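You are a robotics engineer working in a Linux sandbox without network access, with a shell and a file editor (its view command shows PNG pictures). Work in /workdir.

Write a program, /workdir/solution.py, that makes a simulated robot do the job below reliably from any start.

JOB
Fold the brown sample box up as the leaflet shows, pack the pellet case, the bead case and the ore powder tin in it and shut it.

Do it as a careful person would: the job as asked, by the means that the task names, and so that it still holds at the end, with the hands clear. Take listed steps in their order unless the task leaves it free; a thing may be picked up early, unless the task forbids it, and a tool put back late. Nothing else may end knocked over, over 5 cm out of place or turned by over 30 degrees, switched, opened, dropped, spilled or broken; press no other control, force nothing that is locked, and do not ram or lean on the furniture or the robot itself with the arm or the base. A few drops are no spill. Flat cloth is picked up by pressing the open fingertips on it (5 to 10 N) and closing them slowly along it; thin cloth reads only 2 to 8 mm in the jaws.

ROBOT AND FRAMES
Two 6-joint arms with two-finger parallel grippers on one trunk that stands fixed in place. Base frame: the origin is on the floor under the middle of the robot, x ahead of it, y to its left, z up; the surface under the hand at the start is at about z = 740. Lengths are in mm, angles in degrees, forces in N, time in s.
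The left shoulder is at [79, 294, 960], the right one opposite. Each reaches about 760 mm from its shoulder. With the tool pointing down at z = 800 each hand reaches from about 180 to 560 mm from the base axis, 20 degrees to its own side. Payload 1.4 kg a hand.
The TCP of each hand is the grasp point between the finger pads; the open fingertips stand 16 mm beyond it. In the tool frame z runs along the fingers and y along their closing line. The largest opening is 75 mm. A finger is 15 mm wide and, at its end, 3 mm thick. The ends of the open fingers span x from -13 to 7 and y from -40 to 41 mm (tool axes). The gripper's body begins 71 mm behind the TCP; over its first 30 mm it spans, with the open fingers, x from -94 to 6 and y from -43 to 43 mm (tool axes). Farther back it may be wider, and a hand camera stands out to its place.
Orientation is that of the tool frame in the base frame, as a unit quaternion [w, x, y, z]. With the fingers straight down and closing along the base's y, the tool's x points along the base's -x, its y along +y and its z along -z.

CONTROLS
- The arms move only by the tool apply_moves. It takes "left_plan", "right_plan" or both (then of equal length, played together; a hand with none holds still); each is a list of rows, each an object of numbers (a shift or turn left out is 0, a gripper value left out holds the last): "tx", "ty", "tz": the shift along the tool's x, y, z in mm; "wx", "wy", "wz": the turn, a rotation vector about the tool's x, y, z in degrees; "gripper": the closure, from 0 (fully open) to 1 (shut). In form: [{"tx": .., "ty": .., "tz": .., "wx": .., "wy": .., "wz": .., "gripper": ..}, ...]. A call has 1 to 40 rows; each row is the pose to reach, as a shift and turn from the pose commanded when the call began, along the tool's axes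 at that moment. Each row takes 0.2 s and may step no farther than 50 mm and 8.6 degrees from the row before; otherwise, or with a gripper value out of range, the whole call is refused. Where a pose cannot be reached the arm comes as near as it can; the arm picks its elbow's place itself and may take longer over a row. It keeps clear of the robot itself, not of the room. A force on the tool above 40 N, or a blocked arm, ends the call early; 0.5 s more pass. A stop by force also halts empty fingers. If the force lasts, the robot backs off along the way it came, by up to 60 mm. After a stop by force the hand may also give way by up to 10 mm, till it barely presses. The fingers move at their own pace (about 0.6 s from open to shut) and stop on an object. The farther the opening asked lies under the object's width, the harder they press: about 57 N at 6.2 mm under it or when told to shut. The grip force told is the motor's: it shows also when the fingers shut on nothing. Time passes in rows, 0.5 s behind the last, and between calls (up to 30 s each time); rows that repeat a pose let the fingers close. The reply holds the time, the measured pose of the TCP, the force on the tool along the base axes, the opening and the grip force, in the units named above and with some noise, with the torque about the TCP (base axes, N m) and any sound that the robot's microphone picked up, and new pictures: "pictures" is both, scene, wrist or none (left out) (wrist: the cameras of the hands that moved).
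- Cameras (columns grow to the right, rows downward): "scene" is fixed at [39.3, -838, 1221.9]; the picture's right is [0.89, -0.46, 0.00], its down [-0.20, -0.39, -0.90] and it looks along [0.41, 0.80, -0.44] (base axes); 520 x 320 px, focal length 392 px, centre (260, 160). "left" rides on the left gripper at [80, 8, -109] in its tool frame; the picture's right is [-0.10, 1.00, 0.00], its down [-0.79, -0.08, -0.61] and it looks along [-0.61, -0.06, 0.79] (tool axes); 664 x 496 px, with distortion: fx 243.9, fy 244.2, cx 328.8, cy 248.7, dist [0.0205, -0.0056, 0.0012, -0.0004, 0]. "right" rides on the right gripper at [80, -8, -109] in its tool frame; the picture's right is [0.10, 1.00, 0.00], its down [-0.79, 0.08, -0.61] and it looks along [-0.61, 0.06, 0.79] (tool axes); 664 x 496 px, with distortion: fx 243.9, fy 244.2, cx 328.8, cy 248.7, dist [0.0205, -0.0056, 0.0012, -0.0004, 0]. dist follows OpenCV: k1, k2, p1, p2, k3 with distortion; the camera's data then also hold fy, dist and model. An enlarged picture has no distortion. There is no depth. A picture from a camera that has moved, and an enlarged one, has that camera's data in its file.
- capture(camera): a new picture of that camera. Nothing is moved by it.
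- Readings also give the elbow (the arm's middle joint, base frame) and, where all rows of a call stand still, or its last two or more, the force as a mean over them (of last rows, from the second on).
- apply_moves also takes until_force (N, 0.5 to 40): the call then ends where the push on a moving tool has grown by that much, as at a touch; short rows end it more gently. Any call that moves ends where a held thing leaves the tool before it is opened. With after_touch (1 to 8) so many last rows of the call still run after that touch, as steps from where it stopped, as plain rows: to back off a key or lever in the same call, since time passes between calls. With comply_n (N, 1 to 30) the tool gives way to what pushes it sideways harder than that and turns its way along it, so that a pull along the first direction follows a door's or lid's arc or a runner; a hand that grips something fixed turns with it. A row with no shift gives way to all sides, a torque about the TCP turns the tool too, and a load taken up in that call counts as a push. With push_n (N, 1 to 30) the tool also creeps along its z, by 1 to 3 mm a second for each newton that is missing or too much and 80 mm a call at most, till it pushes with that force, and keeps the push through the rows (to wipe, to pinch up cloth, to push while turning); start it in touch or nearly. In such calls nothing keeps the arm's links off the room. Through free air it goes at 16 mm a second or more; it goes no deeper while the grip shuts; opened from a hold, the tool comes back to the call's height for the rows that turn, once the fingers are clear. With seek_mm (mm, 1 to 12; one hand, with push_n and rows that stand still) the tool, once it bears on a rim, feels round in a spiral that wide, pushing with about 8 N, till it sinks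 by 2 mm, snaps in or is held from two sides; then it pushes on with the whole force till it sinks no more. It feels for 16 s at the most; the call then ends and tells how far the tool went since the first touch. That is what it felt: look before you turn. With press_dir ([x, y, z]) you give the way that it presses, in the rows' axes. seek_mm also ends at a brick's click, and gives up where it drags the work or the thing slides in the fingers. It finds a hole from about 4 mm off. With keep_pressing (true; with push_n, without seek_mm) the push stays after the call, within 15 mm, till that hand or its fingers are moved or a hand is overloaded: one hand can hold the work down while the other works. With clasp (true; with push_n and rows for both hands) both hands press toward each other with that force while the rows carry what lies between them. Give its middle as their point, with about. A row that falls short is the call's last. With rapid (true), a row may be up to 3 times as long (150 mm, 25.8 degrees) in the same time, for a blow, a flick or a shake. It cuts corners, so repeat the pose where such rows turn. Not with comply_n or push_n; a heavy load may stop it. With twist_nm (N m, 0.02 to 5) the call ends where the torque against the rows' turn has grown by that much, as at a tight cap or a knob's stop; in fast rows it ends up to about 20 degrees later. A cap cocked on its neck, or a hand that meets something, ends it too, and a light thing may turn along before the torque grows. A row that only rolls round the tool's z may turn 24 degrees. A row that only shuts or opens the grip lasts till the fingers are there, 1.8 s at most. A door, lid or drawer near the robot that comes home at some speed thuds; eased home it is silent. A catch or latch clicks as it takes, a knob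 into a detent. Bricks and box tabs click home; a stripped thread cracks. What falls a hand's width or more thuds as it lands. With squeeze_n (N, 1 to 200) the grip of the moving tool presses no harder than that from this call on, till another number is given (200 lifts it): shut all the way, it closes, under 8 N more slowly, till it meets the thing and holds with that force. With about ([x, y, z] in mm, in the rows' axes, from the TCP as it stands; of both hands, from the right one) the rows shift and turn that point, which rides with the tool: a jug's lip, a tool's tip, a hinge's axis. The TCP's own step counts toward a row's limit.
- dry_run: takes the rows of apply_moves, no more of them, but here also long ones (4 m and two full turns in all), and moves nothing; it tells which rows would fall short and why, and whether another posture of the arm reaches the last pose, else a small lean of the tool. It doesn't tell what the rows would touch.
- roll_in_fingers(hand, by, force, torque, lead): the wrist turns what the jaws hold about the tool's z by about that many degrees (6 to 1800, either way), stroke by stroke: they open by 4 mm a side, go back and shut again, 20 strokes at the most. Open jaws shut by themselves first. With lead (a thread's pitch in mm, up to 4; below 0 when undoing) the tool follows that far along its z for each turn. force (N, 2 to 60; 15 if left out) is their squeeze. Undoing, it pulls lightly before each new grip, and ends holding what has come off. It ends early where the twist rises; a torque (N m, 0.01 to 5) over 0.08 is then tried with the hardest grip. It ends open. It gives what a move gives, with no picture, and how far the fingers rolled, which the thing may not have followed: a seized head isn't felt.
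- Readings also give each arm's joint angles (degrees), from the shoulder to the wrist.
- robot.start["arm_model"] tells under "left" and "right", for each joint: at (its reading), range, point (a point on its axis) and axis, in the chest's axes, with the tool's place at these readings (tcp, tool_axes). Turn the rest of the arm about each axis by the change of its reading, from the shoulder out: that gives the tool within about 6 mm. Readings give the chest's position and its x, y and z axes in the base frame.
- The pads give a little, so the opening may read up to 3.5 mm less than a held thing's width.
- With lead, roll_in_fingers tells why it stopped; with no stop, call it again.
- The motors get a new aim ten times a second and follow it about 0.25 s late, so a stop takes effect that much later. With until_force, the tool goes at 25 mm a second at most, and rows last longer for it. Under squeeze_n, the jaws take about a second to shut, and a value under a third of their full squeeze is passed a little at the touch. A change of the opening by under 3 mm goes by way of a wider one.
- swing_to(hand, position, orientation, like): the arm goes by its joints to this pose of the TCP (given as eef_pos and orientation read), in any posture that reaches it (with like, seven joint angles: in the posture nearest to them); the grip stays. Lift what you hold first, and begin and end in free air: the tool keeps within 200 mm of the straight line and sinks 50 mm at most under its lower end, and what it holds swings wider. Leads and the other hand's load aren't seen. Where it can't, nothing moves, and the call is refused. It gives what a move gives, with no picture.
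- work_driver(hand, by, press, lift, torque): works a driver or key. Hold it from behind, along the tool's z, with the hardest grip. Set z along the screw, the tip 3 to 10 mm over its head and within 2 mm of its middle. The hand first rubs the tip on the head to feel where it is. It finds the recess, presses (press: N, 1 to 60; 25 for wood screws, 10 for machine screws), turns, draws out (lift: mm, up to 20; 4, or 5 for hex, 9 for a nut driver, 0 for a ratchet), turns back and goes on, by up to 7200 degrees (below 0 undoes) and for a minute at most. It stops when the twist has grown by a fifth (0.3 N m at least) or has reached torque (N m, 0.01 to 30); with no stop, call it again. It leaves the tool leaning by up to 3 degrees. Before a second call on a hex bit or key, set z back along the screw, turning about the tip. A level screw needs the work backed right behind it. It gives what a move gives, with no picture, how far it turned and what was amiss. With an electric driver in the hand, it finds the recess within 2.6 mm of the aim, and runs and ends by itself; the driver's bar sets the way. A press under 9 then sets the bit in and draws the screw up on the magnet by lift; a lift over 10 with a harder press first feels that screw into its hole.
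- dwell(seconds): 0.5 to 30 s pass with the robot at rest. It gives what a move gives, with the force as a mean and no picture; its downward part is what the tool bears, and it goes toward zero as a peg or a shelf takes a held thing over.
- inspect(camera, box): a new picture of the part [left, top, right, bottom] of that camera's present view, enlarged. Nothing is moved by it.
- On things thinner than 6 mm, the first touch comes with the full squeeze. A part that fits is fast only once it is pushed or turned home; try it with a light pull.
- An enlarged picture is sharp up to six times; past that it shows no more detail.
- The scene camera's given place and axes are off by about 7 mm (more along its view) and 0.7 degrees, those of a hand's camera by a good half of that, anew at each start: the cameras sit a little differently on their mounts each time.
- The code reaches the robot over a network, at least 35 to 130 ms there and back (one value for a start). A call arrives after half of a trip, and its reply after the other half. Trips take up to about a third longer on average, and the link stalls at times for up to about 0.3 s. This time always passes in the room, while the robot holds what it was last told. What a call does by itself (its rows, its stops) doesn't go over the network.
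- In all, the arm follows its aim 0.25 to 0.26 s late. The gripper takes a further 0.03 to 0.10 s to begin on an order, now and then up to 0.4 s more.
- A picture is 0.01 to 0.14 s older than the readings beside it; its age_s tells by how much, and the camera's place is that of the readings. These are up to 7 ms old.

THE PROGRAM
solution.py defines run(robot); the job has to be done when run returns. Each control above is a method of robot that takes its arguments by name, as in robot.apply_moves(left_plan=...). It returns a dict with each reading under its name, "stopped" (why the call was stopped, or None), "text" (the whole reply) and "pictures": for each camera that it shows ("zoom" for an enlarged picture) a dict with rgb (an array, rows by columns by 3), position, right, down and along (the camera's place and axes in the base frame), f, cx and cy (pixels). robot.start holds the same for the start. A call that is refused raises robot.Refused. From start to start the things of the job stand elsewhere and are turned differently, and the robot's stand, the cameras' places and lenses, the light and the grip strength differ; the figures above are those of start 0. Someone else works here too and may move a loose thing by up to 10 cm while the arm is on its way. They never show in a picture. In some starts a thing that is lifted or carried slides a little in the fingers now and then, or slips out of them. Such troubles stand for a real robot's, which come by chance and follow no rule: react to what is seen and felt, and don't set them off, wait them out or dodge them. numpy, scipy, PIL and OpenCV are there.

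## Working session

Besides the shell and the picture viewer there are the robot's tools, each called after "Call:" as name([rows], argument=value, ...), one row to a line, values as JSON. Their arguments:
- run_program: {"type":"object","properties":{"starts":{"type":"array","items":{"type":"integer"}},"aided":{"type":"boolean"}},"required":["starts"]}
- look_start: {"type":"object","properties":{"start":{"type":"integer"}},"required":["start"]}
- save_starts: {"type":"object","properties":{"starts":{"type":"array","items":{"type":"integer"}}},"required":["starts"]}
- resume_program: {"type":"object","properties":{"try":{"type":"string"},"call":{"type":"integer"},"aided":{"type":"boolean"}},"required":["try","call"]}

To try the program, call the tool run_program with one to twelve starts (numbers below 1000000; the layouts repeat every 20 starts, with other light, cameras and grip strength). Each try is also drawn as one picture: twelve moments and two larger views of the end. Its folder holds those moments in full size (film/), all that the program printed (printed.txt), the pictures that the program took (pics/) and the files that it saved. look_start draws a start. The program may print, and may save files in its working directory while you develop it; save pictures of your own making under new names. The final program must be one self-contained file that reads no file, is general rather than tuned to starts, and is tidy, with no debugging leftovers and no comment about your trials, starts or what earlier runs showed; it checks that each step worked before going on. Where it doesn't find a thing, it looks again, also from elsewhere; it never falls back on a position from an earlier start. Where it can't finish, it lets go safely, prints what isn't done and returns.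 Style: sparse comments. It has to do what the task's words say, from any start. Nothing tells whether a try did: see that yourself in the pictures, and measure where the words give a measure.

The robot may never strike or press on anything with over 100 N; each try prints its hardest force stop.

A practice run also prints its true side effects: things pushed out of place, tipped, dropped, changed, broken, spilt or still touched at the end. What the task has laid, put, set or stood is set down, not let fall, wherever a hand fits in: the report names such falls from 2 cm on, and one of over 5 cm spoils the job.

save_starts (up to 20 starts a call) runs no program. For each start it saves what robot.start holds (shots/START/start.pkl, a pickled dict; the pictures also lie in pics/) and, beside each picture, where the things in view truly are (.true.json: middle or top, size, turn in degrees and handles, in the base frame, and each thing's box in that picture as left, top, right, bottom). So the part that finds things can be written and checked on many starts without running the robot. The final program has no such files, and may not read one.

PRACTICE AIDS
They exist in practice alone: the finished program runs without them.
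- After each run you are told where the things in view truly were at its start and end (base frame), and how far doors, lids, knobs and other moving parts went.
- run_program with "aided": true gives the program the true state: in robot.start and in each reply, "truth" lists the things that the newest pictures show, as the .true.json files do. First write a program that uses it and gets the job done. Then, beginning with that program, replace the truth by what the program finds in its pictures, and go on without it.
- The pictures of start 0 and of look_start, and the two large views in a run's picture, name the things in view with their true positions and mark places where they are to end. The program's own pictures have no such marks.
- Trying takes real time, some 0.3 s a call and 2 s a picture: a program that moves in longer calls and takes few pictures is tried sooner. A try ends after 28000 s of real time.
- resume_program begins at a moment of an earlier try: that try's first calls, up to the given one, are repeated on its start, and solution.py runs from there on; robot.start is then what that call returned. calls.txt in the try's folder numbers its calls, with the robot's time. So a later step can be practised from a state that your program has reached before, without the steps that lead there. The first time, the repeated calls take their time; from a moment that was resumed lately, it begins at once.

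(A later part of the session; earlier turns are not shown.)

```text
truly, parts that move: brown sample box right side turns from 90 (shut) to 0 (open) degrees: -0 at the start, -0 to 128 on the way, 90.4 at the end; brown sample box right front ear turns from 90 (shut) to 0 (open) degrees: -0 at the start, -0 to 149.1 on the way, 89.6 at the end; brown sample box right back ear turns from 90 (shut) to 0 (open) degrees: 0 at the start, -0.2 to 170.1 on the way, 89.5 at the end; brown sample box front wall turns from 90 (shut) to 0 (open) degrees: -0 at the start, -0 to 90.5 on the way, 89.5 at the end; brown sample box wall top turns from 90 (shut) to 0 (open) degrees: -0 at the start, -0.2 to 97.6 on the way, 80.6 at the end; brown sample box inner wall turns from 90 (shut) to 0 (open) degrees: -0 at the start, -0 to 111 on the way, 98.5 at the end; brown sample box back wall turns from 90 (shut) to 0 (open) degrees: -0 at the start, -0.7 to 90.5 on the way, 87.9 at the end; brown sample box right lid wing turns from 90 (shut) to 0 (open) degrees: 0 at the start, 0 to 172 on the way, 91.5 at the end
The box is folded, packed and shut.

start 112: the program ran to its end; ended at 884 s after 453 calls; force stops 0; side effects: none; picture: runs/082_start112/film.png
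truly, at the start (base frame, mm): brown sample box middle [419.0, -179.0, 741.0], turned 173.0 degrees; pellet case middle [314.0, 36.0, 749.0], turned -47.0 degrees; brown sample box inside top [419.0, -181.0, 743.0], turned 173.0 degrees; bead case middle [362.0, 129.0, 749.0], turned -61.0 degrees; ore powder tin middle [546.0, 137.0, 749.0], turned -141.0 degrees; clean marker middle [323.0, 450.0, 749.0], turned -90.0 degrees; brown sample box right side middle [309.0, -165.0, 741.0], turned to -0.0 degrees (shut 90.0, open 0.0); brown sample box right back ear middle [295.0, -279.0, 741.0], turned to 0.0 degrees (shut 90.0, open 0.0); brown sample box back wall middle [404.0, -294.0, 741.0], turned to -0.0 degrees (shut 90.0, open 0.0); brown sample box right front ear middle [324.0, -51.0, 741.0], turned to -0.0 degrees (shut 90.0, open 0.0); brown sample box front wall middle [433.0, -64.0, 741.0], turned to -0.0 degrees (shut 90.0, open 0.0); cloth tray middle [506.0, 429.0, 755.0], turned -90.0 degrees; brown sample box right lid wing middle [291.0, -395.0, 741.0], turned to 0.0 degrees (shut 90.0, open 0.0); brown sample box left side middle [529.0, -193.0, 741.0], turned to -0.0 degrees (shut 90.0, open 0.0); brown sample box lid middle [390.0, -404.0, 741.0], turned to 0.0 degrees (shut 90.0, open 0.0); brown sample box left back ear middle [514.0, -307.0, 741.0], turned to 0.0 degrees (shut 90.0, open 0.0)
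truly, at the end (base frame, mm): brown sample box middle [409.0, -95.0, 741.0], turned 180.0 degrees; brown sample box wall top middle [409.0, -9.0, 795.0], turned to 80.0 degrees (shut 90.0, open 0.0); brown sample box right front ear middle [355.0, -9.0, 768.0], turned to 89.6 degrees (shut 90.0, open 0.0); brown sample box front wall middle [409.0, -5.0, 768.0], turned to 89.6 degrees (shut 90.0, open 0.0); brown sample box inner wall middle [409.0, -13.0, 770.0], turned to 99.1 degrees (shut 90.0, open 0.0); brown sample box lid flap middle [409.0, -17.0, 766.0], turned to 85.6 degrees (shut 90.0, open 0.0); clean marker middle [323.0, 450.0, 749.0], turned -90.0 degrees; brown sample box right back ear middle [354.0, -181.0, 768.0], turned to 89.5 degrees (shut 90.0, open 0.0); brown sample box back wall middle [408.0, -185.0, 768.0], turned to 88.0 degrees (shut 90.0, open 0.0); brown sample box right side middle [325.0, -94.0, 768.0], turned to 90.6 degrees (shut 90.0, open 0.0); brown sample box right lid wing middle [330.0, -99.0, 770.0], turned to 92.7 degrees (shut 90.0, open 0.0); brown sample box lid middle [409.0, -102.0, 791.0], turned to 94.3 degrees (shut 90.0, open 0.0); cloth tray middle [506.0, 429.0, 755.0], turned -90.0 degrees; brown sample box left side middle [492.0, -95.0, 768.0], turned to 91.0 degrees (shut 90.0, open 0.0); sample box leaflet middle [676.0, -256.0, 885.0], turned -91.0 degrees; chute middle [343.0, -773.0, 765.0], turned -90.0 degrees
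truly, parts that move: brown sample box right side turns from 90 (shut) to 0 (open) degrees: -0 at the start, -0 to 129.5 on the way, 90.6 at the end; brown sample box right back ear turns from 90 (shut) to 0 (open) degrees: 0 at the start, 0 to 170.5 on the way, 89.5 at the end; brown sample box back wall turns from 90 (shut) to 0 (open) degrees: -0 at the start, -0.6 to 90.5 on the way, 88 at the end; brown sample box right front ear turns from 90 (shut) to 0 (open) degrees: -0 at the start, -0 to 149.4 on the way, 89.6 at the end; brown sample box front wall turns from 90 (shut) to 0 (open) degrees: -0 at the start, -0 to 90.5 on the way, 89.6 at the end; brown sample box right lid wing turns from 90 (shut) to 0 (open) degrees: 0 at the start, 0 to 172 on the way, 92.7 at the end; brown sample box left side turns from 90 (shut) to 0 (open) degrees: -0 at the start, -0 to 137.2 on the way, 91 at the end; brown sample box lid turns from 90 (shut) to 0 (open) degrees: 0 at the start, -1.3 to 94.4 on the way, 94.3 at the end
The box is folded, packed and shut.

start 114: the program ran to its end; ended at 796 s after 409 calls; force stops 0; side effects: none; picture: runs/082_start114/film.png
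truly, at the start (base frame, mm): brown sample box middle [463.0, -212.0, 741.0], turned -175.0 degrees; pellet case middle [642.0, 76.0, 749.0], turned 87.0 degrees; brown sample box inside top [464.0, -214.0, 743.0], turned -175.0 degrees; bead case middle [344.0, 21.0, 749.0], turned 95.0 degrees; ore powder tin middle [525.0, 55.0, 749.0], turned 178.0 degrees; brown sample box right side middle [353.0, -221.0, 741.0], turned to -0.0 degrees (shut 90.0, open 0.0); brown sample box right back ear middle [363.0, -336.0, 741.0], turned to 0.0 degrees (shut 90.0, open 0.0); brown sample box right front ear middle [344.0, -107.0, 741.0], turned to -0.0 degrees (shut 90.0, open 0.0); brown sample box inner wall middle [449.0, -38.0, 741.0], turned to -0.0 degrees (shut 90.0, open 0.0); brown sample box back wall middle [473.0, -328.0, 741.0], turned to -0.0 degrees (shut 90.0, open 0.0); brown sample box front wall middle [454.0, -97.0, 741.0], turned to -0.0 degrees (shut 90.0, open 0.0); brown sample box wall top middle [452.0, -67.0, 741.0], turned to -0.0 degrees (shut 90.0, open 0.0); brown sample box right lid wing middle [382.0, -449.0, 741.0], turned to 0.0 degrees (shut 90.0, open 0.0); brown sample box left side middle [574.0, -203.0, 741.0], turned to -0.0 degrees (shut 90.0, open 0.0); brown sample box lid middle [482.0, -438.0, 741.0], turned to 0.0 degrees (shut 90.0, open 0.0); sample box leaflet middle [676.0, -230.0, 885.0], turned -90.0 degrees
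truly, at the end (base frame, mm): brown sample box middle [407.0, -104.0, 741.0], turned 177.0 degrees; brown sample box wall top middle [411.0, -18.0, 795.0], turned to 80.5 degrees (shut 90.0, open 0.0); brown sample box right front ear middle [357.0, -16.0, 768.0], turned to 89.6 degrees (shut 90.0, open 0.0); brown sample box front wall middle [411.0, -15.0, 768.0], turned to 89.6 degrees (shut 90.0, open 0.0); brown sample box inner wall middle [411.0, -22.0, 769.0], turned to 98.6 degrees (shut 90.0, open 0.0); brown sample box lid flap middle [411.0, -26.0, 766.0], turned to 85.7 degrees (shut 90.0, open 0.0); brown sample box back wall middle [403.0, -194.0, 768.0], turned to 88.0 degrees (shut 90.0, open 0.0); brown sample box right back ear middle [349.0, -187.0, 768.0], turned to 89.5 degrees (shut 90.0, open 0.0); brown sample box right side middle [323.0, -100.0, 768.0], turned to 90.6 degrees (shut 90.0, open 0.0); brown sample box right lid wing middle [329.0, -105.0, 771.0], turned to 93.1 degrees (shut 90.0, open 0.0); brown sample box lid middle [407.0, -111.0, 791.0], turned to 94.1 degrees (shut 90.0, open 0.0); cloth tray middle [506.0, 429.0, 755.0], turned -90.0 degrees; brown sample box left side middle [491.0, -108.0, 768.0], turned to 90.9 degrees (shut 90.0, open 0.0); sample box leaflet middle [676.0, -230.0, 885.0], turned -90.0 degrees; chute middle [343.0, -773.0, 765.0], turned -90.0 degrees; chute middle [428.0, -773.0, 765.0], turned 90.0 degrees
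truly, parts that move: brown sample box right side turns from 90 (shut) to 0 (open) degrees: -0 at the start, -0 to 129.3 on the way, 90.6 at the end; brown sample box right back ear turns from 90 (shut) to 0 (open) degrees: 0 at the start, -1 to 170.9 on the way, 89.5 at the end; brown sample box right front ear turns from 90 (shut) to 0 (open) degrees: -0 at the start, -0 to 148.2 on the way, 89.6 at the end; brown sample box inner wall turns from 90 (shut) to 0 (open) degrees: -0 at the start, -0 to 111 on the way, 98.6 at the end; brown sample box back wall turns from 90 (shut) to 0 (open) degrees: -0 at the start, -0.9 to 90.5 on the way, 88 at the end; brown sample box front wall turns from 90 (shut) to 0 (open) degrees: -0 at the start, -0.1 to 90.5 on the way, 89.6 at the end; brown sample box wall top turns from 90 (shut) to 0 (open) degrees: -0 at the start, -0.2 to 95.8 on the way, 80.5 at the end; brown sample box right lid wing turns from 90 (shut) to 0 (open) degrees: 0 at the start, 0 to 172 on the way, 93.1 at the end
The box is folded, packed and shut.

start 116: the program ran to its end; ended at 908 s after 468 calls; force stops 0; side effects: none; picture: runs/082_start116/film.png
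truly, at the start (base frame, mm): brown sample box middle [345.0, -245.0, 741.0], turned 163.0 degrees; pellet case middle [291.0, 183.0, 749.0], turned -133.0 degrees; brown sample box inside top [344.0, -246.0, 743.0], turned 163.0 degrees; bead case middle [463.0, 26.0, 749.0], turned 105.0 degrees; ore powder tin middle [279.0, 1.0, 749.0], turned 12.0 degrees; brown sample box right side middle [239.0, -212.0, 741.0], turned to -0.0 degrees (shut 90.0, open 0.0); brown sample box back wall middle [311.0, -355.0, 741.0], turned to -0.0 degrees (shut 90.0, open 0.0); brown sample box right back ear middle [205.0, -322.0, 741.0], turned to 0.0 degrees (shut 90.0, open 0.0); brown sample box left side middle [451.0, -277.0, 741.0], turned to -0.0 degrees (shut 90.0, open 0.0); brown sample box front wall middle [379.0, -134.0, 741.0], turned to -0.0 degrees (shut 90.0, open 0.0); brown sample box right front ear middle [273.0, -102.0, 741.0], turned to -0.0 degrees (shut 90.0, open 0.0); brown sample box inner wall middle [396.0, -77.0, 741.0], turned to -0.0 degrees (shut 90.0, open 0.0); brown sample box left back ear middle [417.0, -387.0, 741.0], turned to 0.0 degrees (shut 90.0, open 0.0); brown sample box lid middle [278.0, -461.0, 741.0], turned to 0.0 degrees (shut 90.0, open 0.0); brown sample box wall top middle [388.0, -106.0, 741.0], turned to -0.0 degrees (shut 90.0, open 0.0); brown sample box right lid wing middle [181.0, -435.0, 741.0], turned to 0.0 degrees (shut 90.0, open 0.0)
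truly, at the end (base frame, mm): brown sample box middle [378.0, -96.0, 741.0], turned -178.0 degrees; brown sample box wall top middle [376.0, -10.0, 795.0], turned to 79.9 degrees (shut 90.0, open 0.0); brown sample box front wall middle [376.0, -7.0, 768.0], turned to 89.6 degrees (shut 90.0, open 0.0); brown sample box right front ear middle [321.0, -12.0, 768.0], turned to 89.6 degrees (shut 90.0, open 0.0); brown sample box inner wall middle [376.0, -14.0, 770.0], turned to 99.2 degrees (shut 90.0, open 0.0); brown sample box lid flap middle [376.0, -18.0, 766.0], turned to 85.6 degrees (shut 90.0, open 0.0); cloth tray middle [406.0, 429.0, 755.0], turned -90.0 degrees; brown sample box back wall middle [381.0, -186.0, 768.0], turned to 88.0 degrees (shut 90.0, open 0.0); brown sample box right back ear middle [326.0, -183.0, 768.0], turned to 89.5 degrees (shut 90.0, open 0.0); sample box leaflet middle [578.0, -230.0, 885.0], turned -90.0 degrees; brown sample box lid middle [378.0, -103.0, 791.0], turned to 94.2 degrees (shut 90.0, open 0.0); brown sample box right side middle [295.0, -98.0, 768.0], turned to 90.4 degrees (shut 90.0, open 0.0); brown sample box right lid wing middle [300.0, -102.0, 770.0], turned to 92.6 degrees (shut 90.0, open 0.0); brown sample box left side middle [462.0, -94.0, 768.0], turned to 90.3 degrees (shut 90.0, open 0.0); chute middle [328.0, -773.0, 765.0], turned 90.0 degrees; chute middle [243.0, -773.0, 765.0], turned -90.0 degrees
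truly, parts that move: brown sample box right side turns from 90 (shut) to 0 (open) degrees: -0 at the start, -0 to 131.2 on the way, 90.4 at the end; brown sample box back wall turns from 90 (shut) to 0 (open) degrees: -0 at the start, -1 to 90.5 on the way, 88 at the end; brown sample box right back ear turns from 90 (shut) to 0 (open) degrees: 0 at the start, -0.6 to 171.1 on the way, 89.5 at the end; brown sample box left side turns from 90 (shut) to 0 (open) degrees: -0 at the start, -0 to 136.9 on the way, 90.3 at the end; brown sample box front wall turns from 90 (shut) to 0 (open) degrees: -0 at the start, -0 to 90.5 on the way, 89.6 at the end; brown sample box right front ear turns from 90 (shut) to 0 (open) degrees: -0 at the start, -0 to 147.3 on the way, 89.6 at the end; brown sample box inner wall turns from 90 (shut) to 0 (open) degrees: -0 at the start, -0 to 110.8 on the way, 99.2 at the end; brown sample box left back ear turns from 90 (shut) to 0 (open) degrees: 0 at the start, -1.5 to 171.8 on the way, 89.5 at the end
While packing the cases: the left hand does not hold the pellet case.
The box is folded, packed and shut.

start 102: the program ran to its end; ended at 813 s after 415 calls; force stops 0; side effects: none; picture: runs/082_start102/film.png
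truly, at the start (base frame, mm): brown sample box middle [371.0, -190.0, 741.0], turned 174.0 degrees; pellet case middle [437.0, 143.0, 749.0], turned -131.0 degrees; brown sample box inside top [370.0, -192.0, 743.0], turned 174.0 degrees; bead case middle [597.0, 161.0, 749.0], turned -63.0 degrees; ore powder tin middle [486.0, 36.0, 749.0], turned 159.0 degrees; brown sample box right side middle [260.0, -179.0, 741.0], turned to -0.0 degrees (shut 90.0, open 0.0); brown sample box right front ear middle [273.0, -64.0, 741.0], turned to -0.0 degrees (shut 90.0, open 0.0); brown sample box front wall middle [383.0, -75.0, 741.0], turned to -0.0 degrees (shut 90.0, open 0.0); brown sample box wall top middle [386.0, -46.0, 741.0], turned to -0.0 degrees (shut 90.0, open 0.0); clean marker middle [273.0, 500.0, 749.0], turned -90.0 degrees; brown sample box inner wall middle [389.0, -16.0, 741.0], turned to -0.0 degrees (shut 90.0, open 0.0); brown sample box right back ear middle [249.0, -293.0, 741.0], turned to 0.0 degrees (shut 90.0, open 0.0); brown sample box back wall middle [358.0, -306.0, 741.0], turned to -0.0 degrees (shut 90.0, open 0.0); brown sample box left side middle [481.0, -202.0, 741.0], turned to -0.0 degrees (shut 90.0, open 0.0); brown sample box left front ear middle [492.0, -88.0, 741.0], turned to -0.0 degrees (shut 90.0, open 0.0); cloth tray middle [456.0, 479.0, 755.0], turned -90.0 degrees
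truly, at the end (base frame, mm): brown sample box middle [397.0, -96.0, 741.0], turned 180.0 degrees; brown sample box wall top middle [397.0, -10.0, 795.0], turned to 80.9 degrees (shut 90.0, open 0.0); brown sample box right front ear middle [343.0, -10.0, 768.0], turned to 89.6 degrees (shut 90.0, open 0.0); brown sample box front wall middle [397.0, -7.0, 768.0], turned to 89.5 degrees (shut 90.0, open 0.0); brown sample box inner wall middle [397.0, -14.0, 769.0], turned to 98.2 degrees (shut 90.0, open 0.0); brown sample box lid flap middle [397.0, -19.0, 766.0], turned to 85.6 degrees (shut 90.0, open 0.0); brown sample box back wall middle [396.0, -187.0, 768.0], turned to 87.9 degrees (shut 90.0, open 0.0); brown sample box lid middle [397.0, -103.0, 791.0], turned to 94.3 degrees (shut 90.0, open 0.0); brown sample box right side middle [313.0, -96.0, 768.0], turned to 90.6 degrees (shut 90.0, open 0.0); brown sample box right lid wing middle [318.0, -100.0, 770.0], turned to 91.8 degrees (shut 90.0, open 0.0); brown sample box left side middle [480.0, -97.0, 768.0], turned to 91.0 degrees (shut 90.0, open 0.0); cloth tray middle [456.0, 479.0, 755.0], turned -90.0 degrees; chute middle [378.0, -723.0, 765.0], turned 90.0 degrees; chute middle [293.0, -723.0, 765.0], turned -90.0 degrees; sample box leaflet middle [626.0, -180.0, 885.0], turned -90.0 degrees; chute middle [378.0, -771.0, 765.0], turned -90.0 degrees
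truly, parts that move: brown sample box right side turns from 90 (shut) to 0 (open) degrees: -0 at the start, -0 to 131.2 on the way, 90.6 at the end; brown sample box right front ear turns from 90 (shut) to 0 (open) degrees: -0 at the start, -0 to 149.6 on the way, 89.6 at the end; brown sample box front wall turns from 90 (shut) to 0 (open) degrees: -0 at the start, -0 to 90.5 on the way, 89.5 at the end; brown sample box wall top turns from 90 (shut) to 0 (open) degrees: -0 at the start, -0.2 to 96 on the way, 80.9 at the end; brown sample box inner wall turns from 90 (shut) to 0 (open) degrees: -0 at the start, -0 to 110.7 on the way, 98.2 at the end; brown sample box right back ear turns from 90 (shut) to 0 (open) degrees: 0 at the start, 0 to 170.2 on the way, 89.5 at the end; brown sample box back wall turns from 90 (shut) to 0 (open) degrees: -0 at the start, -0.7 to 90.5 on the way, 87.9 at the end; brown sample box left side turns from 90 (shut) to 0 (open) degrees: -0 at the start, -0 to 136.9 on the way, 91 at the end
While packing the cases: the left hand does not hold the pellet case.
The box is folded, packed and shut.

start 100: the program ran to its end; ended at 878 s after 442 calls; force stops 0; side effects: none; picture: runs/082_start100/film.png
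truly, at the start (base frame, mm): brown sample box middle [387.0, -86.0, 741.0], turned -175.0 degrees; pellet case middle [370.0, 231.0, 749.0], turned 29.0 degrees; brown sample box inside top [387.0, -88.0, 743.0], turned -175.0 degrees; bead case middle [542.0, 243.0, 749.0], turned -145.0 degrees; ore powder tin middle [607.0, 152.0, 749.0], turned -128.0 degrees; brown sample box right side middle [277.0, -96.0, 741.0], turned to -0.0 degrees (shut 90.0, open 0.0); brown sample box right front ear middle [266.0, 18.0, 741.0], turned to -0.0 degrees (shut 90.0, open 0.0); brown sample box front wall middle [376.0, 29.0, 741.0], turned to -0.0 degrees (shut 90.0, open 0.0); brown sample box right back ear middle [288.0, -211.0, 741.0], turned to 0.0 degrees (shut 90.0, open 0.0); brown sample box inner wall middle [371.0, 88.0, 741.0], turned to -0.0 degrees (shut 90.0, open 0.0); brown sample box wall top middle [374.0, 59.0, 741.0], turned to -0.0 degrees (shut 90.0, open 0.0); brown sample box back wall middle [398.0, -201.0, 741.0], turned to -0.0 degrees (shut 90.0, open 0.0); brown sample box left side middle [497.0, -76.0, 741.0], turned to -0.0 degrees (shut 90.0, open 0.0); brown sample box left front ear middle [486.0, 39.0, 741.0], turned to -0.0 degrees (shut 90.0, open 0.0); clean marker middle [273.0, 550.0, 749.0], turned -90.0 degrees; brown sample box right lid wing middle [308.0, -324.0, 741.0], turned to 0.0 degrees (shut 90.0, open 0.0)
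truly, at the end (base frame, mm): brown sample box middle [398.0, -98.0, 741.0], turned -178.0 degrees; brown sample box wall top middle [395.0, -12.0, 795.0], turned to 79.6 degrees (shut 90.0, open 0.0); brown sample box right front ear middle [341.0, -14.0, 768.0], turned to 89.6 degrees (shut 90.0, open 0.0); brown sample box front wall middle [395.0, -9.0, 768.0], turned to 89.6 degrees (shut 90.0, open 0.0); brown sample box inner wall middle [395.0, -16.0, 770.0], turned to 99.5 degrees (shut 90.0, open 0.0); brown sample box lid flap middle [395.0, -21.0, 766.0], turned to 85.7 degrees (shut 90.0, open 0.0); brown sample box right back ear middle [346.0, -186.0, 768.0], turned to 89.5 degrees (shut 90.0, open 0.0); brown sample box back wall middle [401.0, -188.0, 768.0], turned to 88.1 degrees (shut 90.0, open 0.0); brown sample box lid middle [398.0, -105.0, 791.0], turned to 94.2 degrees (shut 90.0, open 0.0); brown sample box right side middle [314.0, -101.0, 768.0], turned to 90.7 degrees (shut 90.0, open 0.0); chute middle [378.0, -673.0, 765.0], turned 90.0 degrees; brown sample box right lid wing middle [319.0, -105.0, 770.0], turned to 92.0 degrees (shut 90.0, open 0.0); chute middle [293.0, -673.0, 765.0], turned -90.0 degrees; brown sample box left side middle [482.0, -96.0, 768.0], turned to 89.7 degrees (shut 90.0, open 0.0); chute middle [378.0, -721.0, 765.0], turned -90.0 degrees; chute middle [293.0, -721.0, 765.0], turned -90.0 degrees
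truly, parts that move: brown sample box right side turns from 90 (shut) to 0 (open) degrees: -0 at the start, -0 to 122.1 on the way, 90.7 at the end; brown sample box right front ear turns from 90 (shut) to 0 (open) degrees: -0 at the start, -0 to 150.5 on the way, 89.6 at the end; brown sample box front wall turns from 90 (shut) to 0 (open) degrees: -0 at the start, -0 to 90.5 on the way, 89.6 at the end; brown sample box right back ear turns from 90 (shut) to 0 (open) degrees: 0 at the start, 0 to 169.9 on the way, 89.5 at the end; brown sample box inner wall turns from 90 (shut) to 0 (open) degrees: -0 at the start, -0 to 110.2 on the way, 99.5 at the end; brown sample box wall top turns from 90 (shut) to 0 (open) degrees: -0 at the start, -0.2 to 93.9 on the way, 79.6 at the end; brown sample box back wall turns from 90 (shut) to 0 (open) degrees: -0 at the start, -1.2 to 90.5 on the way, 88.1 at the end; brown sample box left side turns from 90 (shut) to 0 (open) degrees: -0 at the start, -0 to 137.8 on the way, 89.7 at the end
While locking the front wall: the inner wall has not locked over the ears.
The box is folded, packed and shut.

start 103: the program ran to its end; ended at 904 s after 450 calls; force stops 0; side effects: none; picture: runs/082_start103/film.png
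truly, at the start (base frame, mm): brown sample box middle [512.0, -112.0, 741.0], turned 178.0 degrees; pellet case middle [517.0, 240.0, 749.0], turned 109.0 degrees; brown sample box inside top [512.0, -113.0, 743.0], turned 178.0 degrees; bead case middle [412.0, 196.0, 749.0], turned 153.0 degrees; ore powder tin middle [668.0, 239.0, 749.0], turned 126.0 degrees; brown sample box right side middle [402.0, -108.0, 741.0], turned to -0.0 degrees (shut 90.0, open 0.0); brown sample box right front ear middle [405.0, 7.0, 741.0], turned to -0.0 degrees (shut 90.0, open 0.0); brown sample box right back ear middle [398.0, -223.0, 741.0], turned to 0.0 degrees (shut 90.0, open 0.0); brown sample box front wall middle [516.0, 4.0, 741.0], turned to -0.0 degrees (shut 90.0, open 0.0); brown sample box wall top middle [517.0, 34.0, 741.0], turned to -0.0 degrees (shut 90.0, open 0.0); brown sample box inner wall middle [518.0, 63.0, 741.0], turned to -0.0 degrees (shut 90.0, open 0.0); brown sample box back wall middle [508.0, -227.0, 741.0], turned to -0.0 degrees (shut 90.0, open 0.0); brown sample box right lid wing middle [405.0, -338.0, 741.0], turned to 0.0 degrees (shut 90.0, open 0.0); brown sample box left side middle [623.0, -115.0, 741.0], turned to -0.0 degrees (shut 90.0, open 0.0); brown sample box left front ear middle [626.0, 0.0, 741.0], turned to -0.0 degrees (shut 90.0, open 0.0); brown sample box lid middle [505.0, -338.0, 741.0], turned to 0.0 degrees (shut 90.0, open 0.0)
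truly, at the end (base frame, mm): brown sample box middle [394.0, -87.0, 741.0], turned -179.0 degrees; brown sample box wall top middle [392.0, -1.0, 795.0], turned to 81.2 degrees (shut 90.0, open 0.0); brown sample box right front ear middle [337.0, -3.0, 768.0], turned to 89.6 degrees (shut 90.0, open 0.0); brown sample box front wall middle [392.0, 2.0, 768.0], turned to 89.5 degrees (shut 90.0, open 0.0); brown sample box inner wall middle [392.0, -5.0, 769.0], turned to 97.9 degrees (shut 90.0, open 0.0); brown sample box lid flap middle [392.0, -9.0, 766.0], turned to 85.7 degrees (shut 90.0, open 0.0); brown sample box right back ear middle [342.0, -174.0, 768.0], turned to 89.5 degrees (shut 90.0, open 0.0); brown sample box back wall middle [396.0, -177.0, 768.0], turned to 88.0 degrees (shut 90.0, open 0.0); brown sample box right side middle [310.0, -89.0, 768.0], turned to 90.6 degrees (shut 90.0, open 0.0); brown sample box right lid wing middle [315.0, -93.0, 770.0], turned to 92.3 degrees (shut 90.0, open 0.0); brown sample box lid middle [394.0, -94.0, 791.0], turned to 94.2 degrees (shut 90.0, open 0.0); chute middle [393.0, -673.0, 765.0], turned -90.0 degrees; brown sample box left side middle [478.0, -85.0, 768.0], turned to 90.3 degrees (shut 90.0, open 0.0); chute middle [478.0, -673.0, 765.0], turned 90.0 degrees; chute middle [393.0, -721.0, 765.0], turned -90.0 degrees; clean marker middle [373.0, 550.0, 749.0], turned -90.0 degrees
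truly, parts that move: brown sample box right side turns from 90 (shut) to 0 (open) degrees: -0 at the start, -0 to 126.8 on the way, 90.6 at the end; brown sample box right front ear turns from 90 (shut) to 0 (open) degrees: -0 at the start, -0 to 148.9 on the way, 89.6 at the end; brown sample box right back ear turns from 90 (shut) to 0 (open) degrees: 0 at the start, 0 to 170.2 on the way, 89.5 at the end; brown sample box front wall turns from 90 (shut) to 0 (open) degrees: -0 at the start, -0 to 90.6 on the way, 89.5 at the end; brown sample box wall top turns from 90 (shut) to 0 (open) degrees: -0 at the start, -0.2 to 97.2 on the way, 81.2 at the end; brown sample box inner wall turns from 90 (shut) to 0 (open) degrees: -0 at the start, -0 to 110.7 on the way, 97.9 at the end; brown sample box back wall turns from 90 (shut) to 0 (open) degrees: -0 at the start, -1.2 to 90.5 on the way, 88 at the end; brown sample box right lid wing turns from 90 (shut) to 0 (open) degrees: 0 at the start, 0 to 172 on the way, 92.3 at the end
The box is folded, packed and shut.

start 105: the program ran to its end; ended at 913 s after 466 calls; force stops 0; side effects: none; picture: runs/082_start105/film.png
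truly, at the start (base frame, mm): brown sample box middle [477.0, -184.0, 741.0], turned 172.0 degrees; pellet case middle [463.0, 121.0, 749.0], turned -35.0 degrees; brown sample box inside top [477.0, -185.0, 743.0], turned 172.0 degrees; bead case middle [695.0, 146.0, 749.0], turned -158.0 degrees; ore powder tin middle [605.0, 78.0, 749.0], turned -90.0 degrees; brown sample box right side middle [368.0, -169.0, 741.0], turned to -0.0 degrees (shut 90.0, open 0.0); brown sample box right front ear middle [384.0, -55.0, 741.0], turned to -0.0 degrees (shut 90.0, open 0.0); brown sample box right back ear middle [352.0, -283.0, 741.0], turned to 0.0 degrees (shut 90.0, open 0.0); brown sample box front wall middle [493.0, -69.0, 741.0], turned to -0.0 degrees (shut 90.0, open 0.0); brown sample box wall top middle [497.0, -39.0, 741.0], turned to -0.0 degrees (shut 90.0, open 0.0); brown sample box inner wall middle [501.0, -10.0, 741.0], turned to -0.0 degrees (shut 90.0, open 0.0); brown sample box back wall middle [461.0, -298.0, 741.0], turned to -0.0 degrees (shut 90.0, open 0.0); brown sample box right lid wing middle [347.0, -398.0, 741.0], turned to 0.0 degrees (shut 90.0, open 0.0); brown sample box left side middle [587.0, -199.0, 741.0], turned to -0.0 degrees (shut 90.0, open 0.0); brown sample box left front ear middle [603.0, -85.0, 741.0], turned to -0.0 degrees (shut 90.0, open 0.0); brown sample box lid middle [446.0, -408.0, 741.0], turned to 0.0 degrees (shut 90.0, open 0.0)
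truly, at the end (base frame, mm): brown sample box middle [396.0, -111.0, 741.0], turned 179.0 degrees; brown sample box wall top middle [398.0, -25.0, 795.0], turned to 79.5 degrees (shut 90.0, open 0.0); brown sample box front wall middle [398.0, -22.0, 768.0], turned to 89.6 degrees (shut 90.0, open 0.0); brown sample box inner wall middle [397.0, -29.0, 770.0], turned to 99.6 degrees (shut 90.0, open 0.0); brown sample box lid flap middle [397.0, -33.0, 766.0], turned to 85.4 degrees (shut 90.0, open 0.0); brown sample box right back ear middle [340.0, -196.0, 768.0], turned to 89.5 degrees (shut 90.0, open 0.0); brown sample box back wall middle [394.0, -201.0, 768.0], turned to 87.8 degrees (shut 90.0, open 0.0); brown sample box right side middle [312.0, -109.0, 768.0], turned to 90.9 degrees (shut 90.0, open 0.0); brown sample box lid middle [396.0, -118.0, 791.0], turned to 94.4 degrees (shut 90.0, open 0.0); brown sample box right lid wing middle [317.0, -114.0, 770.0], turned to 91.6 degrees (shut 90.0, open 0.0); clean marker middle [373.0, 500.0, 749.0], turned -90.0 degrees; brown sample box left side middle [479.0, -113.0, 768.0], turned to 90.8 degrees (shut 90.0, open 0.0); chute middle [393.0, -723.0, 765.0], turned -90.0 degrees; chute middle [478.0, -723.0, 765.0], turned 90.0 degrees; chute middle [393.0, -771.0, 765.0], turned -90.0 degrees; cloth tray middle [556.0, 479.0, 755.0], turned -90.0 degrees
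truly, parts that move: brown sample box right side turns from 90 (shut) to 0 (open) degrees: -0 at the start, -0 to 126.3 on the way, 90.9 at the end; brown sample box right front ear turns from 90 (shut) to 0 (open) degrees: -0 at the start, -0.7 to 149.6 on the way, 89.6 at the end; brown sample box right back ear turns from 90 (shut) to 0 (open) degrees: 0 at the start, -0.8 to 170.3 on the way, 89.5 at the end; brown sample box front wall turns from 90 (shut) to 0 (open) degrees: -0 at the start, -0 to 90.5 on the way, 89.6 at the end; brown sample box wall top turns from 90 (shut) to 0 (open) degrees: -0 at the start, -0.2 to 97.1 on the way, 79.5 at the end; brown sample box inner wall turns from 90 (shut) to 0 (open) degrees: -0 at the start, -0 to 111.2 on the way, 99.6 at the end; brown sample box back wall turns from 90 (shut) to 0 (open) degrees: -0 at the start, -1.4 to 90.5 on the way, 87.8 at the end; brown sample box right lid wing turns from 90 (shut) to 0 (open) degrees: 0 at the start, 0 to 172 on the way, 91.6 at the end
While packing the cases: the left hand does not hold the bead case.
The box is folded, packed and shut.

start 108: the program ran to its end; ended at 844 s after 438 calls; force stops 0; side effects: none; picture: runs/082_start108/film.png
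truly, at the start (base frame, mm): brown sample box middle [440.0, -103.0, 741.0], turned 166.0 degrees; pellet case middle [480.0, 141.0, 749.0], turned -20.0 degrees; brown sample box inside top [439.0, -105.0, 743.0], turned 166.0 degrees; bead case middle [583.0, 228.0, 749.0], turned -129.0 degrees; ore powder tin middle [619.0, 123.0, 749.0], turned 105.0 degrees; brown sample box right side middle [332.0, -76.0, 741.0], turned to -0.0 degrees (shut 90.0, open 0.0); brown sample box right back ear middle [304.0, -187.0, 741.0], turned to 0.0 degrees (shut 90.0, open 0.0); brown sample box back wall middle [411.0, -215.0, 741.0], turned to -0.0 degrees (shut 90.0, open 0.0); brown sample box right front ear middle [361.0, 36.0, 741.0], turned to -0.0 degrees (shut 90.0, open 0.0); brown sample box right lid wing middle [285.0, -301.0, 741.0], turned to 0.0 degrees (shut 90.0, open 0.0); brown sample box front wall middle [468.0, 9.0, 741.0], turned to -0.0 degrees (shut 90.0, open 0.0); clean marker middle [373.0, 500.0, 749.0], turned -90.0 degrees; brown sample box wall top middle [476.0, 38.0, 741.0], turned to -0.0 degrees (shut 90.0, open 0.0); brown sample box lid middle [383.0, -322.0, 741.0], turned to -0.0 degrees (shut 90.0, open 0.0); brown sample box left side middle [547.0, -131.0, 741.0], turned to -0.0 degrees (shut 90.0, open 0.0); brown sample box left back ear middle [518.0, -242.0, 741.0], turned to 0.0 degrees (shut 90.0, open 0.0)
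truly, at the end (base frame, mm): brown sample box middle [415.0, -107.0, 741.0], turned 177.0 degrees; brown sample box wall top middle [420.0, -21.0, 795.0], turned to 79.4 degrees (shut 90.0, open 0.0); brown sample box right front ear middle [365.0, -18.0, 768.0], turned to 89.6 degrees (shut 90.0, open 0.0); brown sample box front wall middle [420.0, -17.0, 768.0], turned to 89.6 degrees (shut 90.0, open 0.0); brown sample box inner wall middle [420.0, -25.0, 770.0], turned to 99.7 degrees (shut 90.0, open 0.0); brown sample box lid flap middle [419.0, -29.0, 766.0], turned to 85.4 degrees (shut 90.0, open 0.0); brown sample box back wall middle [410.0, -197.0, 768.0], turned to 87.8 degrees (shut 90.0, open 0.0); brown sample box right back ear middle [356.0, -190.0, 768.0], turned to 89.5 degrees (shut 90.0, open 0.0); brown sample box right side middle [332.0, -102.0, 768.0], turned to 90.5 degrees (shut 90.0, open 0.0); brown sample box right lid wing middle [336.0, -107.0, 770.0], turned to 92.1 degrees (shut 90.0, open 0.0); brown sample box lid middle [415.0, -114.0, 791.0], turned to 94.4 degrees (shut 90.0, open 0.0); clean marker middle [373.0, 500.0, 749.0], turned -90.0 degrees; brown sample box left side middle [499.0, -111.0, 768.0], turned to 90.9 degrees (shut 90.0, open 0.0); chute middle [393.0, -723.0, 765.0], turned -90.0 degrees; chute middle [478.0, -723.0, 765.0], turned 90.0 degrees; cloth tray middle [556.0, 479.0, 755.0], turned -90.0 degrees
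truly, parts that move: brown sample box right side turns from 90 (shut) to 0 (open) degrees: -0 at the start, -0 to 128.5 on the way, 90.5 at the end; brown sample box right back ear turns from 90 (shut) to 0 (open) degrees: 0 at the start, -0.1 to 169.7 on the way, 89.5 at the end; brown sample box back wall turns from 90 (shut) to 0 (open) degrees: -0 at the start, -1.2 to 90.5 on the way, 87.8 at the end; brown sample box right front ear turns from 90 (shut) to 0 (open) degrees: -0 at the start, -0 to 149.3 on the way, 89.6 at the end; brown sample box right lid wing turns from 90 (shut) to 0 (open) degrees: 0 at the start, 0 to 172 on the way, 92.1 at the end; brown sample box front wall turns from 90 (shut) to 0 (open) degrees: -0 at the start, -0 to 90.5 on the way, 89.6 at the end; brown sample box wall top turns from 90 (shut) to 0 (open) degrees: -0 at the start, -0.2 to 95 on the way, 79.4 at the end; brown sample box lid turns from 90 (shut) to 0 (open) degrees: -0 at the start, -1.5 to 94.5 on the way, 94.4 at the end
While packing the cases: the left hand does not hold the ore powder tin.
While shutting the lid: the lid is not shut.
The box is folded, packed and shut.

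start 109: the program ran to its end; ended at 851 s after 440 calls; force stops 0; side effects: none; picture: runs/082_start109/film.png
truly, at the start (base frame, mm): brown sample box middle [405.0, -250.0, 741.0], turned -177.0 degrees; pellet case middle [389.0, 143.0, 749.0], turned 17.0 degrees; brown sample box inside top [405.0, -252.0, 743.0], turned -177.0 degrees; bead case middle [364.0, 65.0, 749.0], turned 177.0 degrees; ore powder tin middle [519.0, 47.0, 749.0], turned 83.0 degrees; clean marker middle [273.0, 450.0, 749.0], turned -90.0 degrees; cloth tray middle [456.0, 429.0, 755.0], turned -90.0 degrees; brown sample box right front ear middle [288.0, -141.0, 741.0], turned to -0.0 degrees (shut 90.0, open 0.0); brown sample box front wall middle [398.0, -134.0, 741.0], turned to -0.0 degrees (shut 90.0, open 0.0); brown sample box right side middle [294.0, -256.0, 741.0], turned to -0.0 degrees (shut 90.0, open 0.0); brown sample box wall top middle [397.0, -105.0, 741.0], turned to -0.0 degrees (shut 90.0, open 0.0); brown sample box inner wall middle [395.0, -75.0, 741.0], turned to -0.0 degrees (shut 90.0, open 0.0); brown sample box left front ear middle [509.0, -129.0, 741.0], turned to -0.0 degrees (shut 90.0, open 0.0); brown sample box right back ear middle [301.0, -371.0, 741.0], turned to 0.0 degrees (shut 90.0, open 0.0); brown sample box left side middle [515.0, -244.0, 741.0], turned to -0.0 degrees (shut 90.0, open 0.0); brown sample box back wall middle [411.0, -366.0, 741.0], turned to -0.0 degrees (shut 90.0, open 0.0)
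truly, at the end (base frame, mm): brown sample box middle [375.0, -119.0, 741.0], turned 177.0 degrees; brown sample box wall top middle [379.0, -33.0, 795.0], turned to 79.8 degrees (shut 90.0, open 0.0); brown sample box front wall middle [379.0, -30.0, 768.0], turned to 89.6 degrees (shut 90.0, open 0.0); brown sample box inner wall middle [379.0, -37.0, 770.0], turned to 99.3 degrees (shut 90.0, open 0.0); brown sample box lid flap middle [378.0, -42.0, 766.0], turned to 85.6 degrees (shut 90.0, open 0.0); brown sample box back wall middle [371.0, -209.0, 768.0], turned to 88.0 degrees (shut 90.0, open 0.0); brown sample box right back ear middle [317.0, -203.0, 768.0], turned to 89.5 degrees (shut 90.0, open 0.0); clean marker middle [273.0, 450.0, 749.0], turned -90.0 degrees; cloth tray middle [456.0, 429.0, 755.0], turned -90.0 degrees; brown sample box lid middle [375.0, -126.0, 791.0], turned to 94.3 degrees (shut 90.0, open 0.0); brown sample box right side middle [291.0, -115.0, 768.0], turned to 90.6 degrees (shut 90.0, open 0.0); brown sample box right lid wing middle [296.0, -120.0, 770.0], turned to 92.1 degrees (shut 90.0, open 0.0); brown sample box left side middle [459.0, -123.0, 768.0], turned to 90.6 degrees (shut 90.0, open 0.0); sample box leaflet middle [613.0, -235.0, 885.0], turned -87.0 degrees; chute middle [293.0, -773.0, 765.0], turned -90.0 degrees; chute middle [378.0, -773.0, 765.0], turned 90.0 degrees
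truly, parts that move: brown sample box right front ear turns from 90 (shut) to 0 (open) degrees: -0 at the start, -0 to 149 on the way, 89.6 at the end; brown sample box front wall turns from 90 (shut) to 0 (open) degrees: -0 at the start, -0.1 to 90.5 on the way, 89.6 at the end; brown sample box right side turns from 90 (shut) to 0 (open) degrees: -0 at the start, -0 to 129.5 on the way, 90.6 at the end; brown sample box wall top turns from 90 (shut) to 0 (open) degrees: -0 at the start, -0.2 to 96.6 on the way, 79.8 at the end; brown sample box inner wall turns from 90 (shut) to 0 (open) degrees: -0 at the start, -0 to 111.2 on the way, 99.3 at the end; brown sample box left front ear turns from 90 (shut) to 0 (open) degrees: -0 at the start, -2.3 to 152.4 on the way, 89.6 at the end; brown sample box right back ear turns from 90 (shut) to 0 (open) degrees: 0 at the start, 0 to 171.1 on the way, 89.5 at the end; brown sample box left side turns from 90 (shut) to 0 (open) degrees: -0 at the start, -0 to 137.6 on the way, 90.6 at the end
The box is folded, packed and shut.
```

View /workdir/runs/082_start119/film.png

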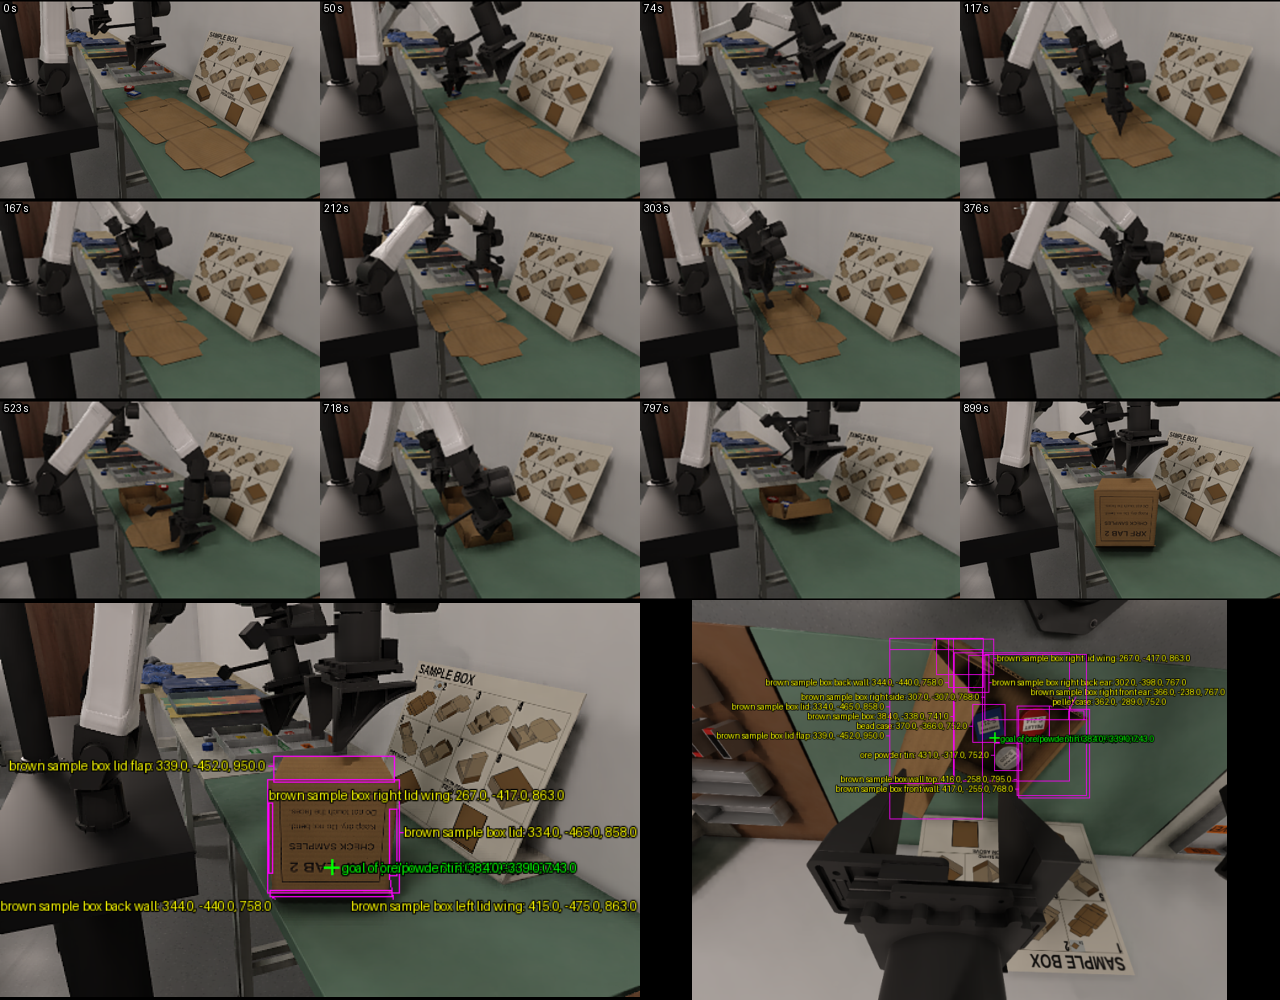

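```bash
cd /workdir; ls runs/082_start119 runs/082_start119/pics | head -120; tail -130 runs/082_start119/calls.txt | cut -c1-110
```

```text
runs/082_start119:
calls.txt
film
film.png
pics
printed.txt
solution.py

runs/082_start119/pics:
000_left.json
000_left.png
000_right.json
000_right.png
000_scene.json
000_scene.png
004_left.json
004_left.png
006_right.json
006_right.png
010_left.json
010_left.png
012_right.json
012_right.png
016_left.json
016_left.png
018_right.json
018_right.png
022_left.json
022_left.png
024_right.json
024_right.png
028_left.json
028_left.png
038_left.json
038_left.png
042_left.json
042_left.png
056_left.json
056_left.png
059_left.json
059_left.png
070_left.json
070_left.png
084_right.json
084_right.png
094_right.json
094_right.png
097_left.json
097_left.png
100_right.json
100_right.png
104_left.json
104_left.png
106_right.json
106_right.png
110_left.json
110_left.png
112_right.json
112_right.png
115_left.json
115_left.png
117_right.json
117_right.png
121_left.json
121_left.png
123_right.json
123_right.png
129_right.json
129_right.png
139_right.json
139_right.png
151_right.json
151_right.png
155_right.json
155_right.png
164_right.json
164_right.png
173_right.json
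173_right.png
185_right.json
185_right.png
194_left.json
194_left.png
200_left.json
200_left.png
204_left.json
204_left.png
211_right.json
211_right.png
217_right.json
217_right.png
221_right.json
221_right.png
229_right.json
229_right.png
234_right.json
234_right.png
239_right.json
239_right.png
246_left.json
246_left.png
252_left.json
252_left.png
256_left.json
256_left.png
260_left.json
260_left.png
268_left.json
268_left.png
283_left.json
283_left.png
299_left.json
299_left.png
304_right.json
304_right.png
312_right.json
312_right.png
321_right.json
321_right.png
333_right.json
327 636.9 s capture
328 639.4 s apply_moves
329 640.6 s dwell
330 640.8 s capture
331 642.9 s apply_moves
332 644.3 s apply_moves
333 646.3 s apply_moves
334 650.2 s apply_moves
335 653.9 s apply_moves
336 655.1 s apply_moves
337 656.2 s dwell
338 656.3 s capture
339 659.0 s apply_moves
340 661.0 s apply_moves
341 663.0 s apply_moves
342 666.9 s apply_moves
343 668.4 s apply_moves
344 670.9 s apply_moves
345 673.7 s apply_moves
346 675.5 s apply_moves
347 676.8 s apply_moves
348 677.9 s dwell
349 678.0 s capture
350 680.5 s apply_moves
351 682.6 s apply_moves
352 688.5 s apply_moves
353 694.4 s apply_moves
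354 696.2 s apply_moves
355 697.3 s dwell
356 697.5 s capture
357 702.7 s apply_moves
358 704.2 s apply_moves
359 705.4 s apply_moves
360 706.9 s apply_moves
361 708.0 s dwell
362 708.1 s capture
363 714.7 s apply_moves
364 717.6 s apply_moves
365 724.1 s apply_moves
366 727.9 s apply_moves
367 731.6 s apply_moves
368 733.6 s apply_moves
369 735.0 s apply_moves
370 739.7 s apply_moves
371 740.8 s dwell
372 740.9 s capture
373 744.1 s apply_moves
374 744.9 s apply_moves
375 746.0 s dwell
376 746.1 s capture
377 748.4 s apply_moves
378 751.1 s apply_moves
379 755.4 s apply_moves
380 757.0 s apply_moves
381 758.8 s apply_moves
382 761.5 s apply_moves
383 762.6 s dwell
384 762.8 s capture
385 766.9 s apply_moves
386 768.1 s dwell
387 768.3 s capture
388 771.6 s apply_moves
389 772.7 s dwell
390 772.9 s capture
391 775.2 s apply_moves
392 777.8 s apply_moves
393 782.3 s apply_moves
394 784.0 s apply_moves
395 785.8 s apply_moves
396 788.4 s apply_moves
397 789.6 s dwell
398 789.7 s capture
399 792.4 s apply_moves
400 793.5 s dwell
401 793.7 s capture
402 797.0 s apply_moves
403 798.5 s apply_moves
404 799.6 s dwell
405 799.8 s capture
406 802.1 s apply_moves
407 804.6 s apply_moves
408 808.6 s apply_moves
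409 810.5 s apply_moves
410 812.3 s apply_moves
411 815.0 s apply_moves
412 816.1 s dwell
413 816.2 s capture
414 818.7 s apply_moves
415 819.8 s dwell
416 820.0 s capture
417 822.3 s apply_moves
418 824.7 s apply_moves
419 828.2 s apply_moves
420 829.8 s apply_moves
421 831.7 s apply_moves
422 834.4 s apply_moves
423 835.5 s dwell
424 835.6 s capture
425 837.8 s apply_moves
426 838.9 s dwell
427 839.1 s capture
428 840.4 s dwell
429 840.5 s capture
430 843.4 s apply_moves
431 846.5 s apply_moves
432 847.5 s apply_moves
433 851.0 s apply_moves
434 854.2 s apply_moves
435 858.5 s apply_moves
436 861.5 s apply_moves
437 864.0 s apply_moves
438 866.1 s apply_moves
439 867.5 s apply_moves
440 869.8 s apply_moves
441 871.5 s apply_moves
442 873.5 s apply_moves
443 875.0 s apply_moves
444 879.2 s apply_moves
445 884.1 s apply_moves
446 885.2 s dwell
447 885.4 s capture
448 887.4 s apply_moves
449 888.5 s dwell
450 888.6 s capture
451 891.1 s apply_moves
452 892.6 s apply_moves
453 894.1 s apply_moves
454 895.5 s apply_moves
455 897.1 s apply_moves
456 898.5 s apply_moves
```

```bash
cd /workdir; ls runs/082_start119/pics | tail -12; ls runs/082_start119/film; python3 - <<'E'
import cv2,glob,numpy as np
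d='runs/082_start119/pics/'
ims=[cv2.imread(glob.glob(d+f'{n}_*.png')[0]) for n in (362,429,447,450)]
cv2.imwrite('pics/m.png',np.vstack([np.hstack(ims[:2]),np.hstack(ims[2:])]))
E
```

```text
466_left.json
466_left.png
474_left.json
474_left.png
477_left.json
477_left.png
480_left.json
480_left.png
499_left.json
499_left.png
502_left.json
502_left.png
00_0s.png
01_50s.png
02_74s.png
03_117s.png
04_167s.png
05_212s.png
06_303s.png
07_376s.png
08_523s.png
09_718s.png
10_797s.png
11_899s.pngTraceback (most recent call last):
  File "<stdin>", line 3, in <module>
IndexError: list index out of range
```

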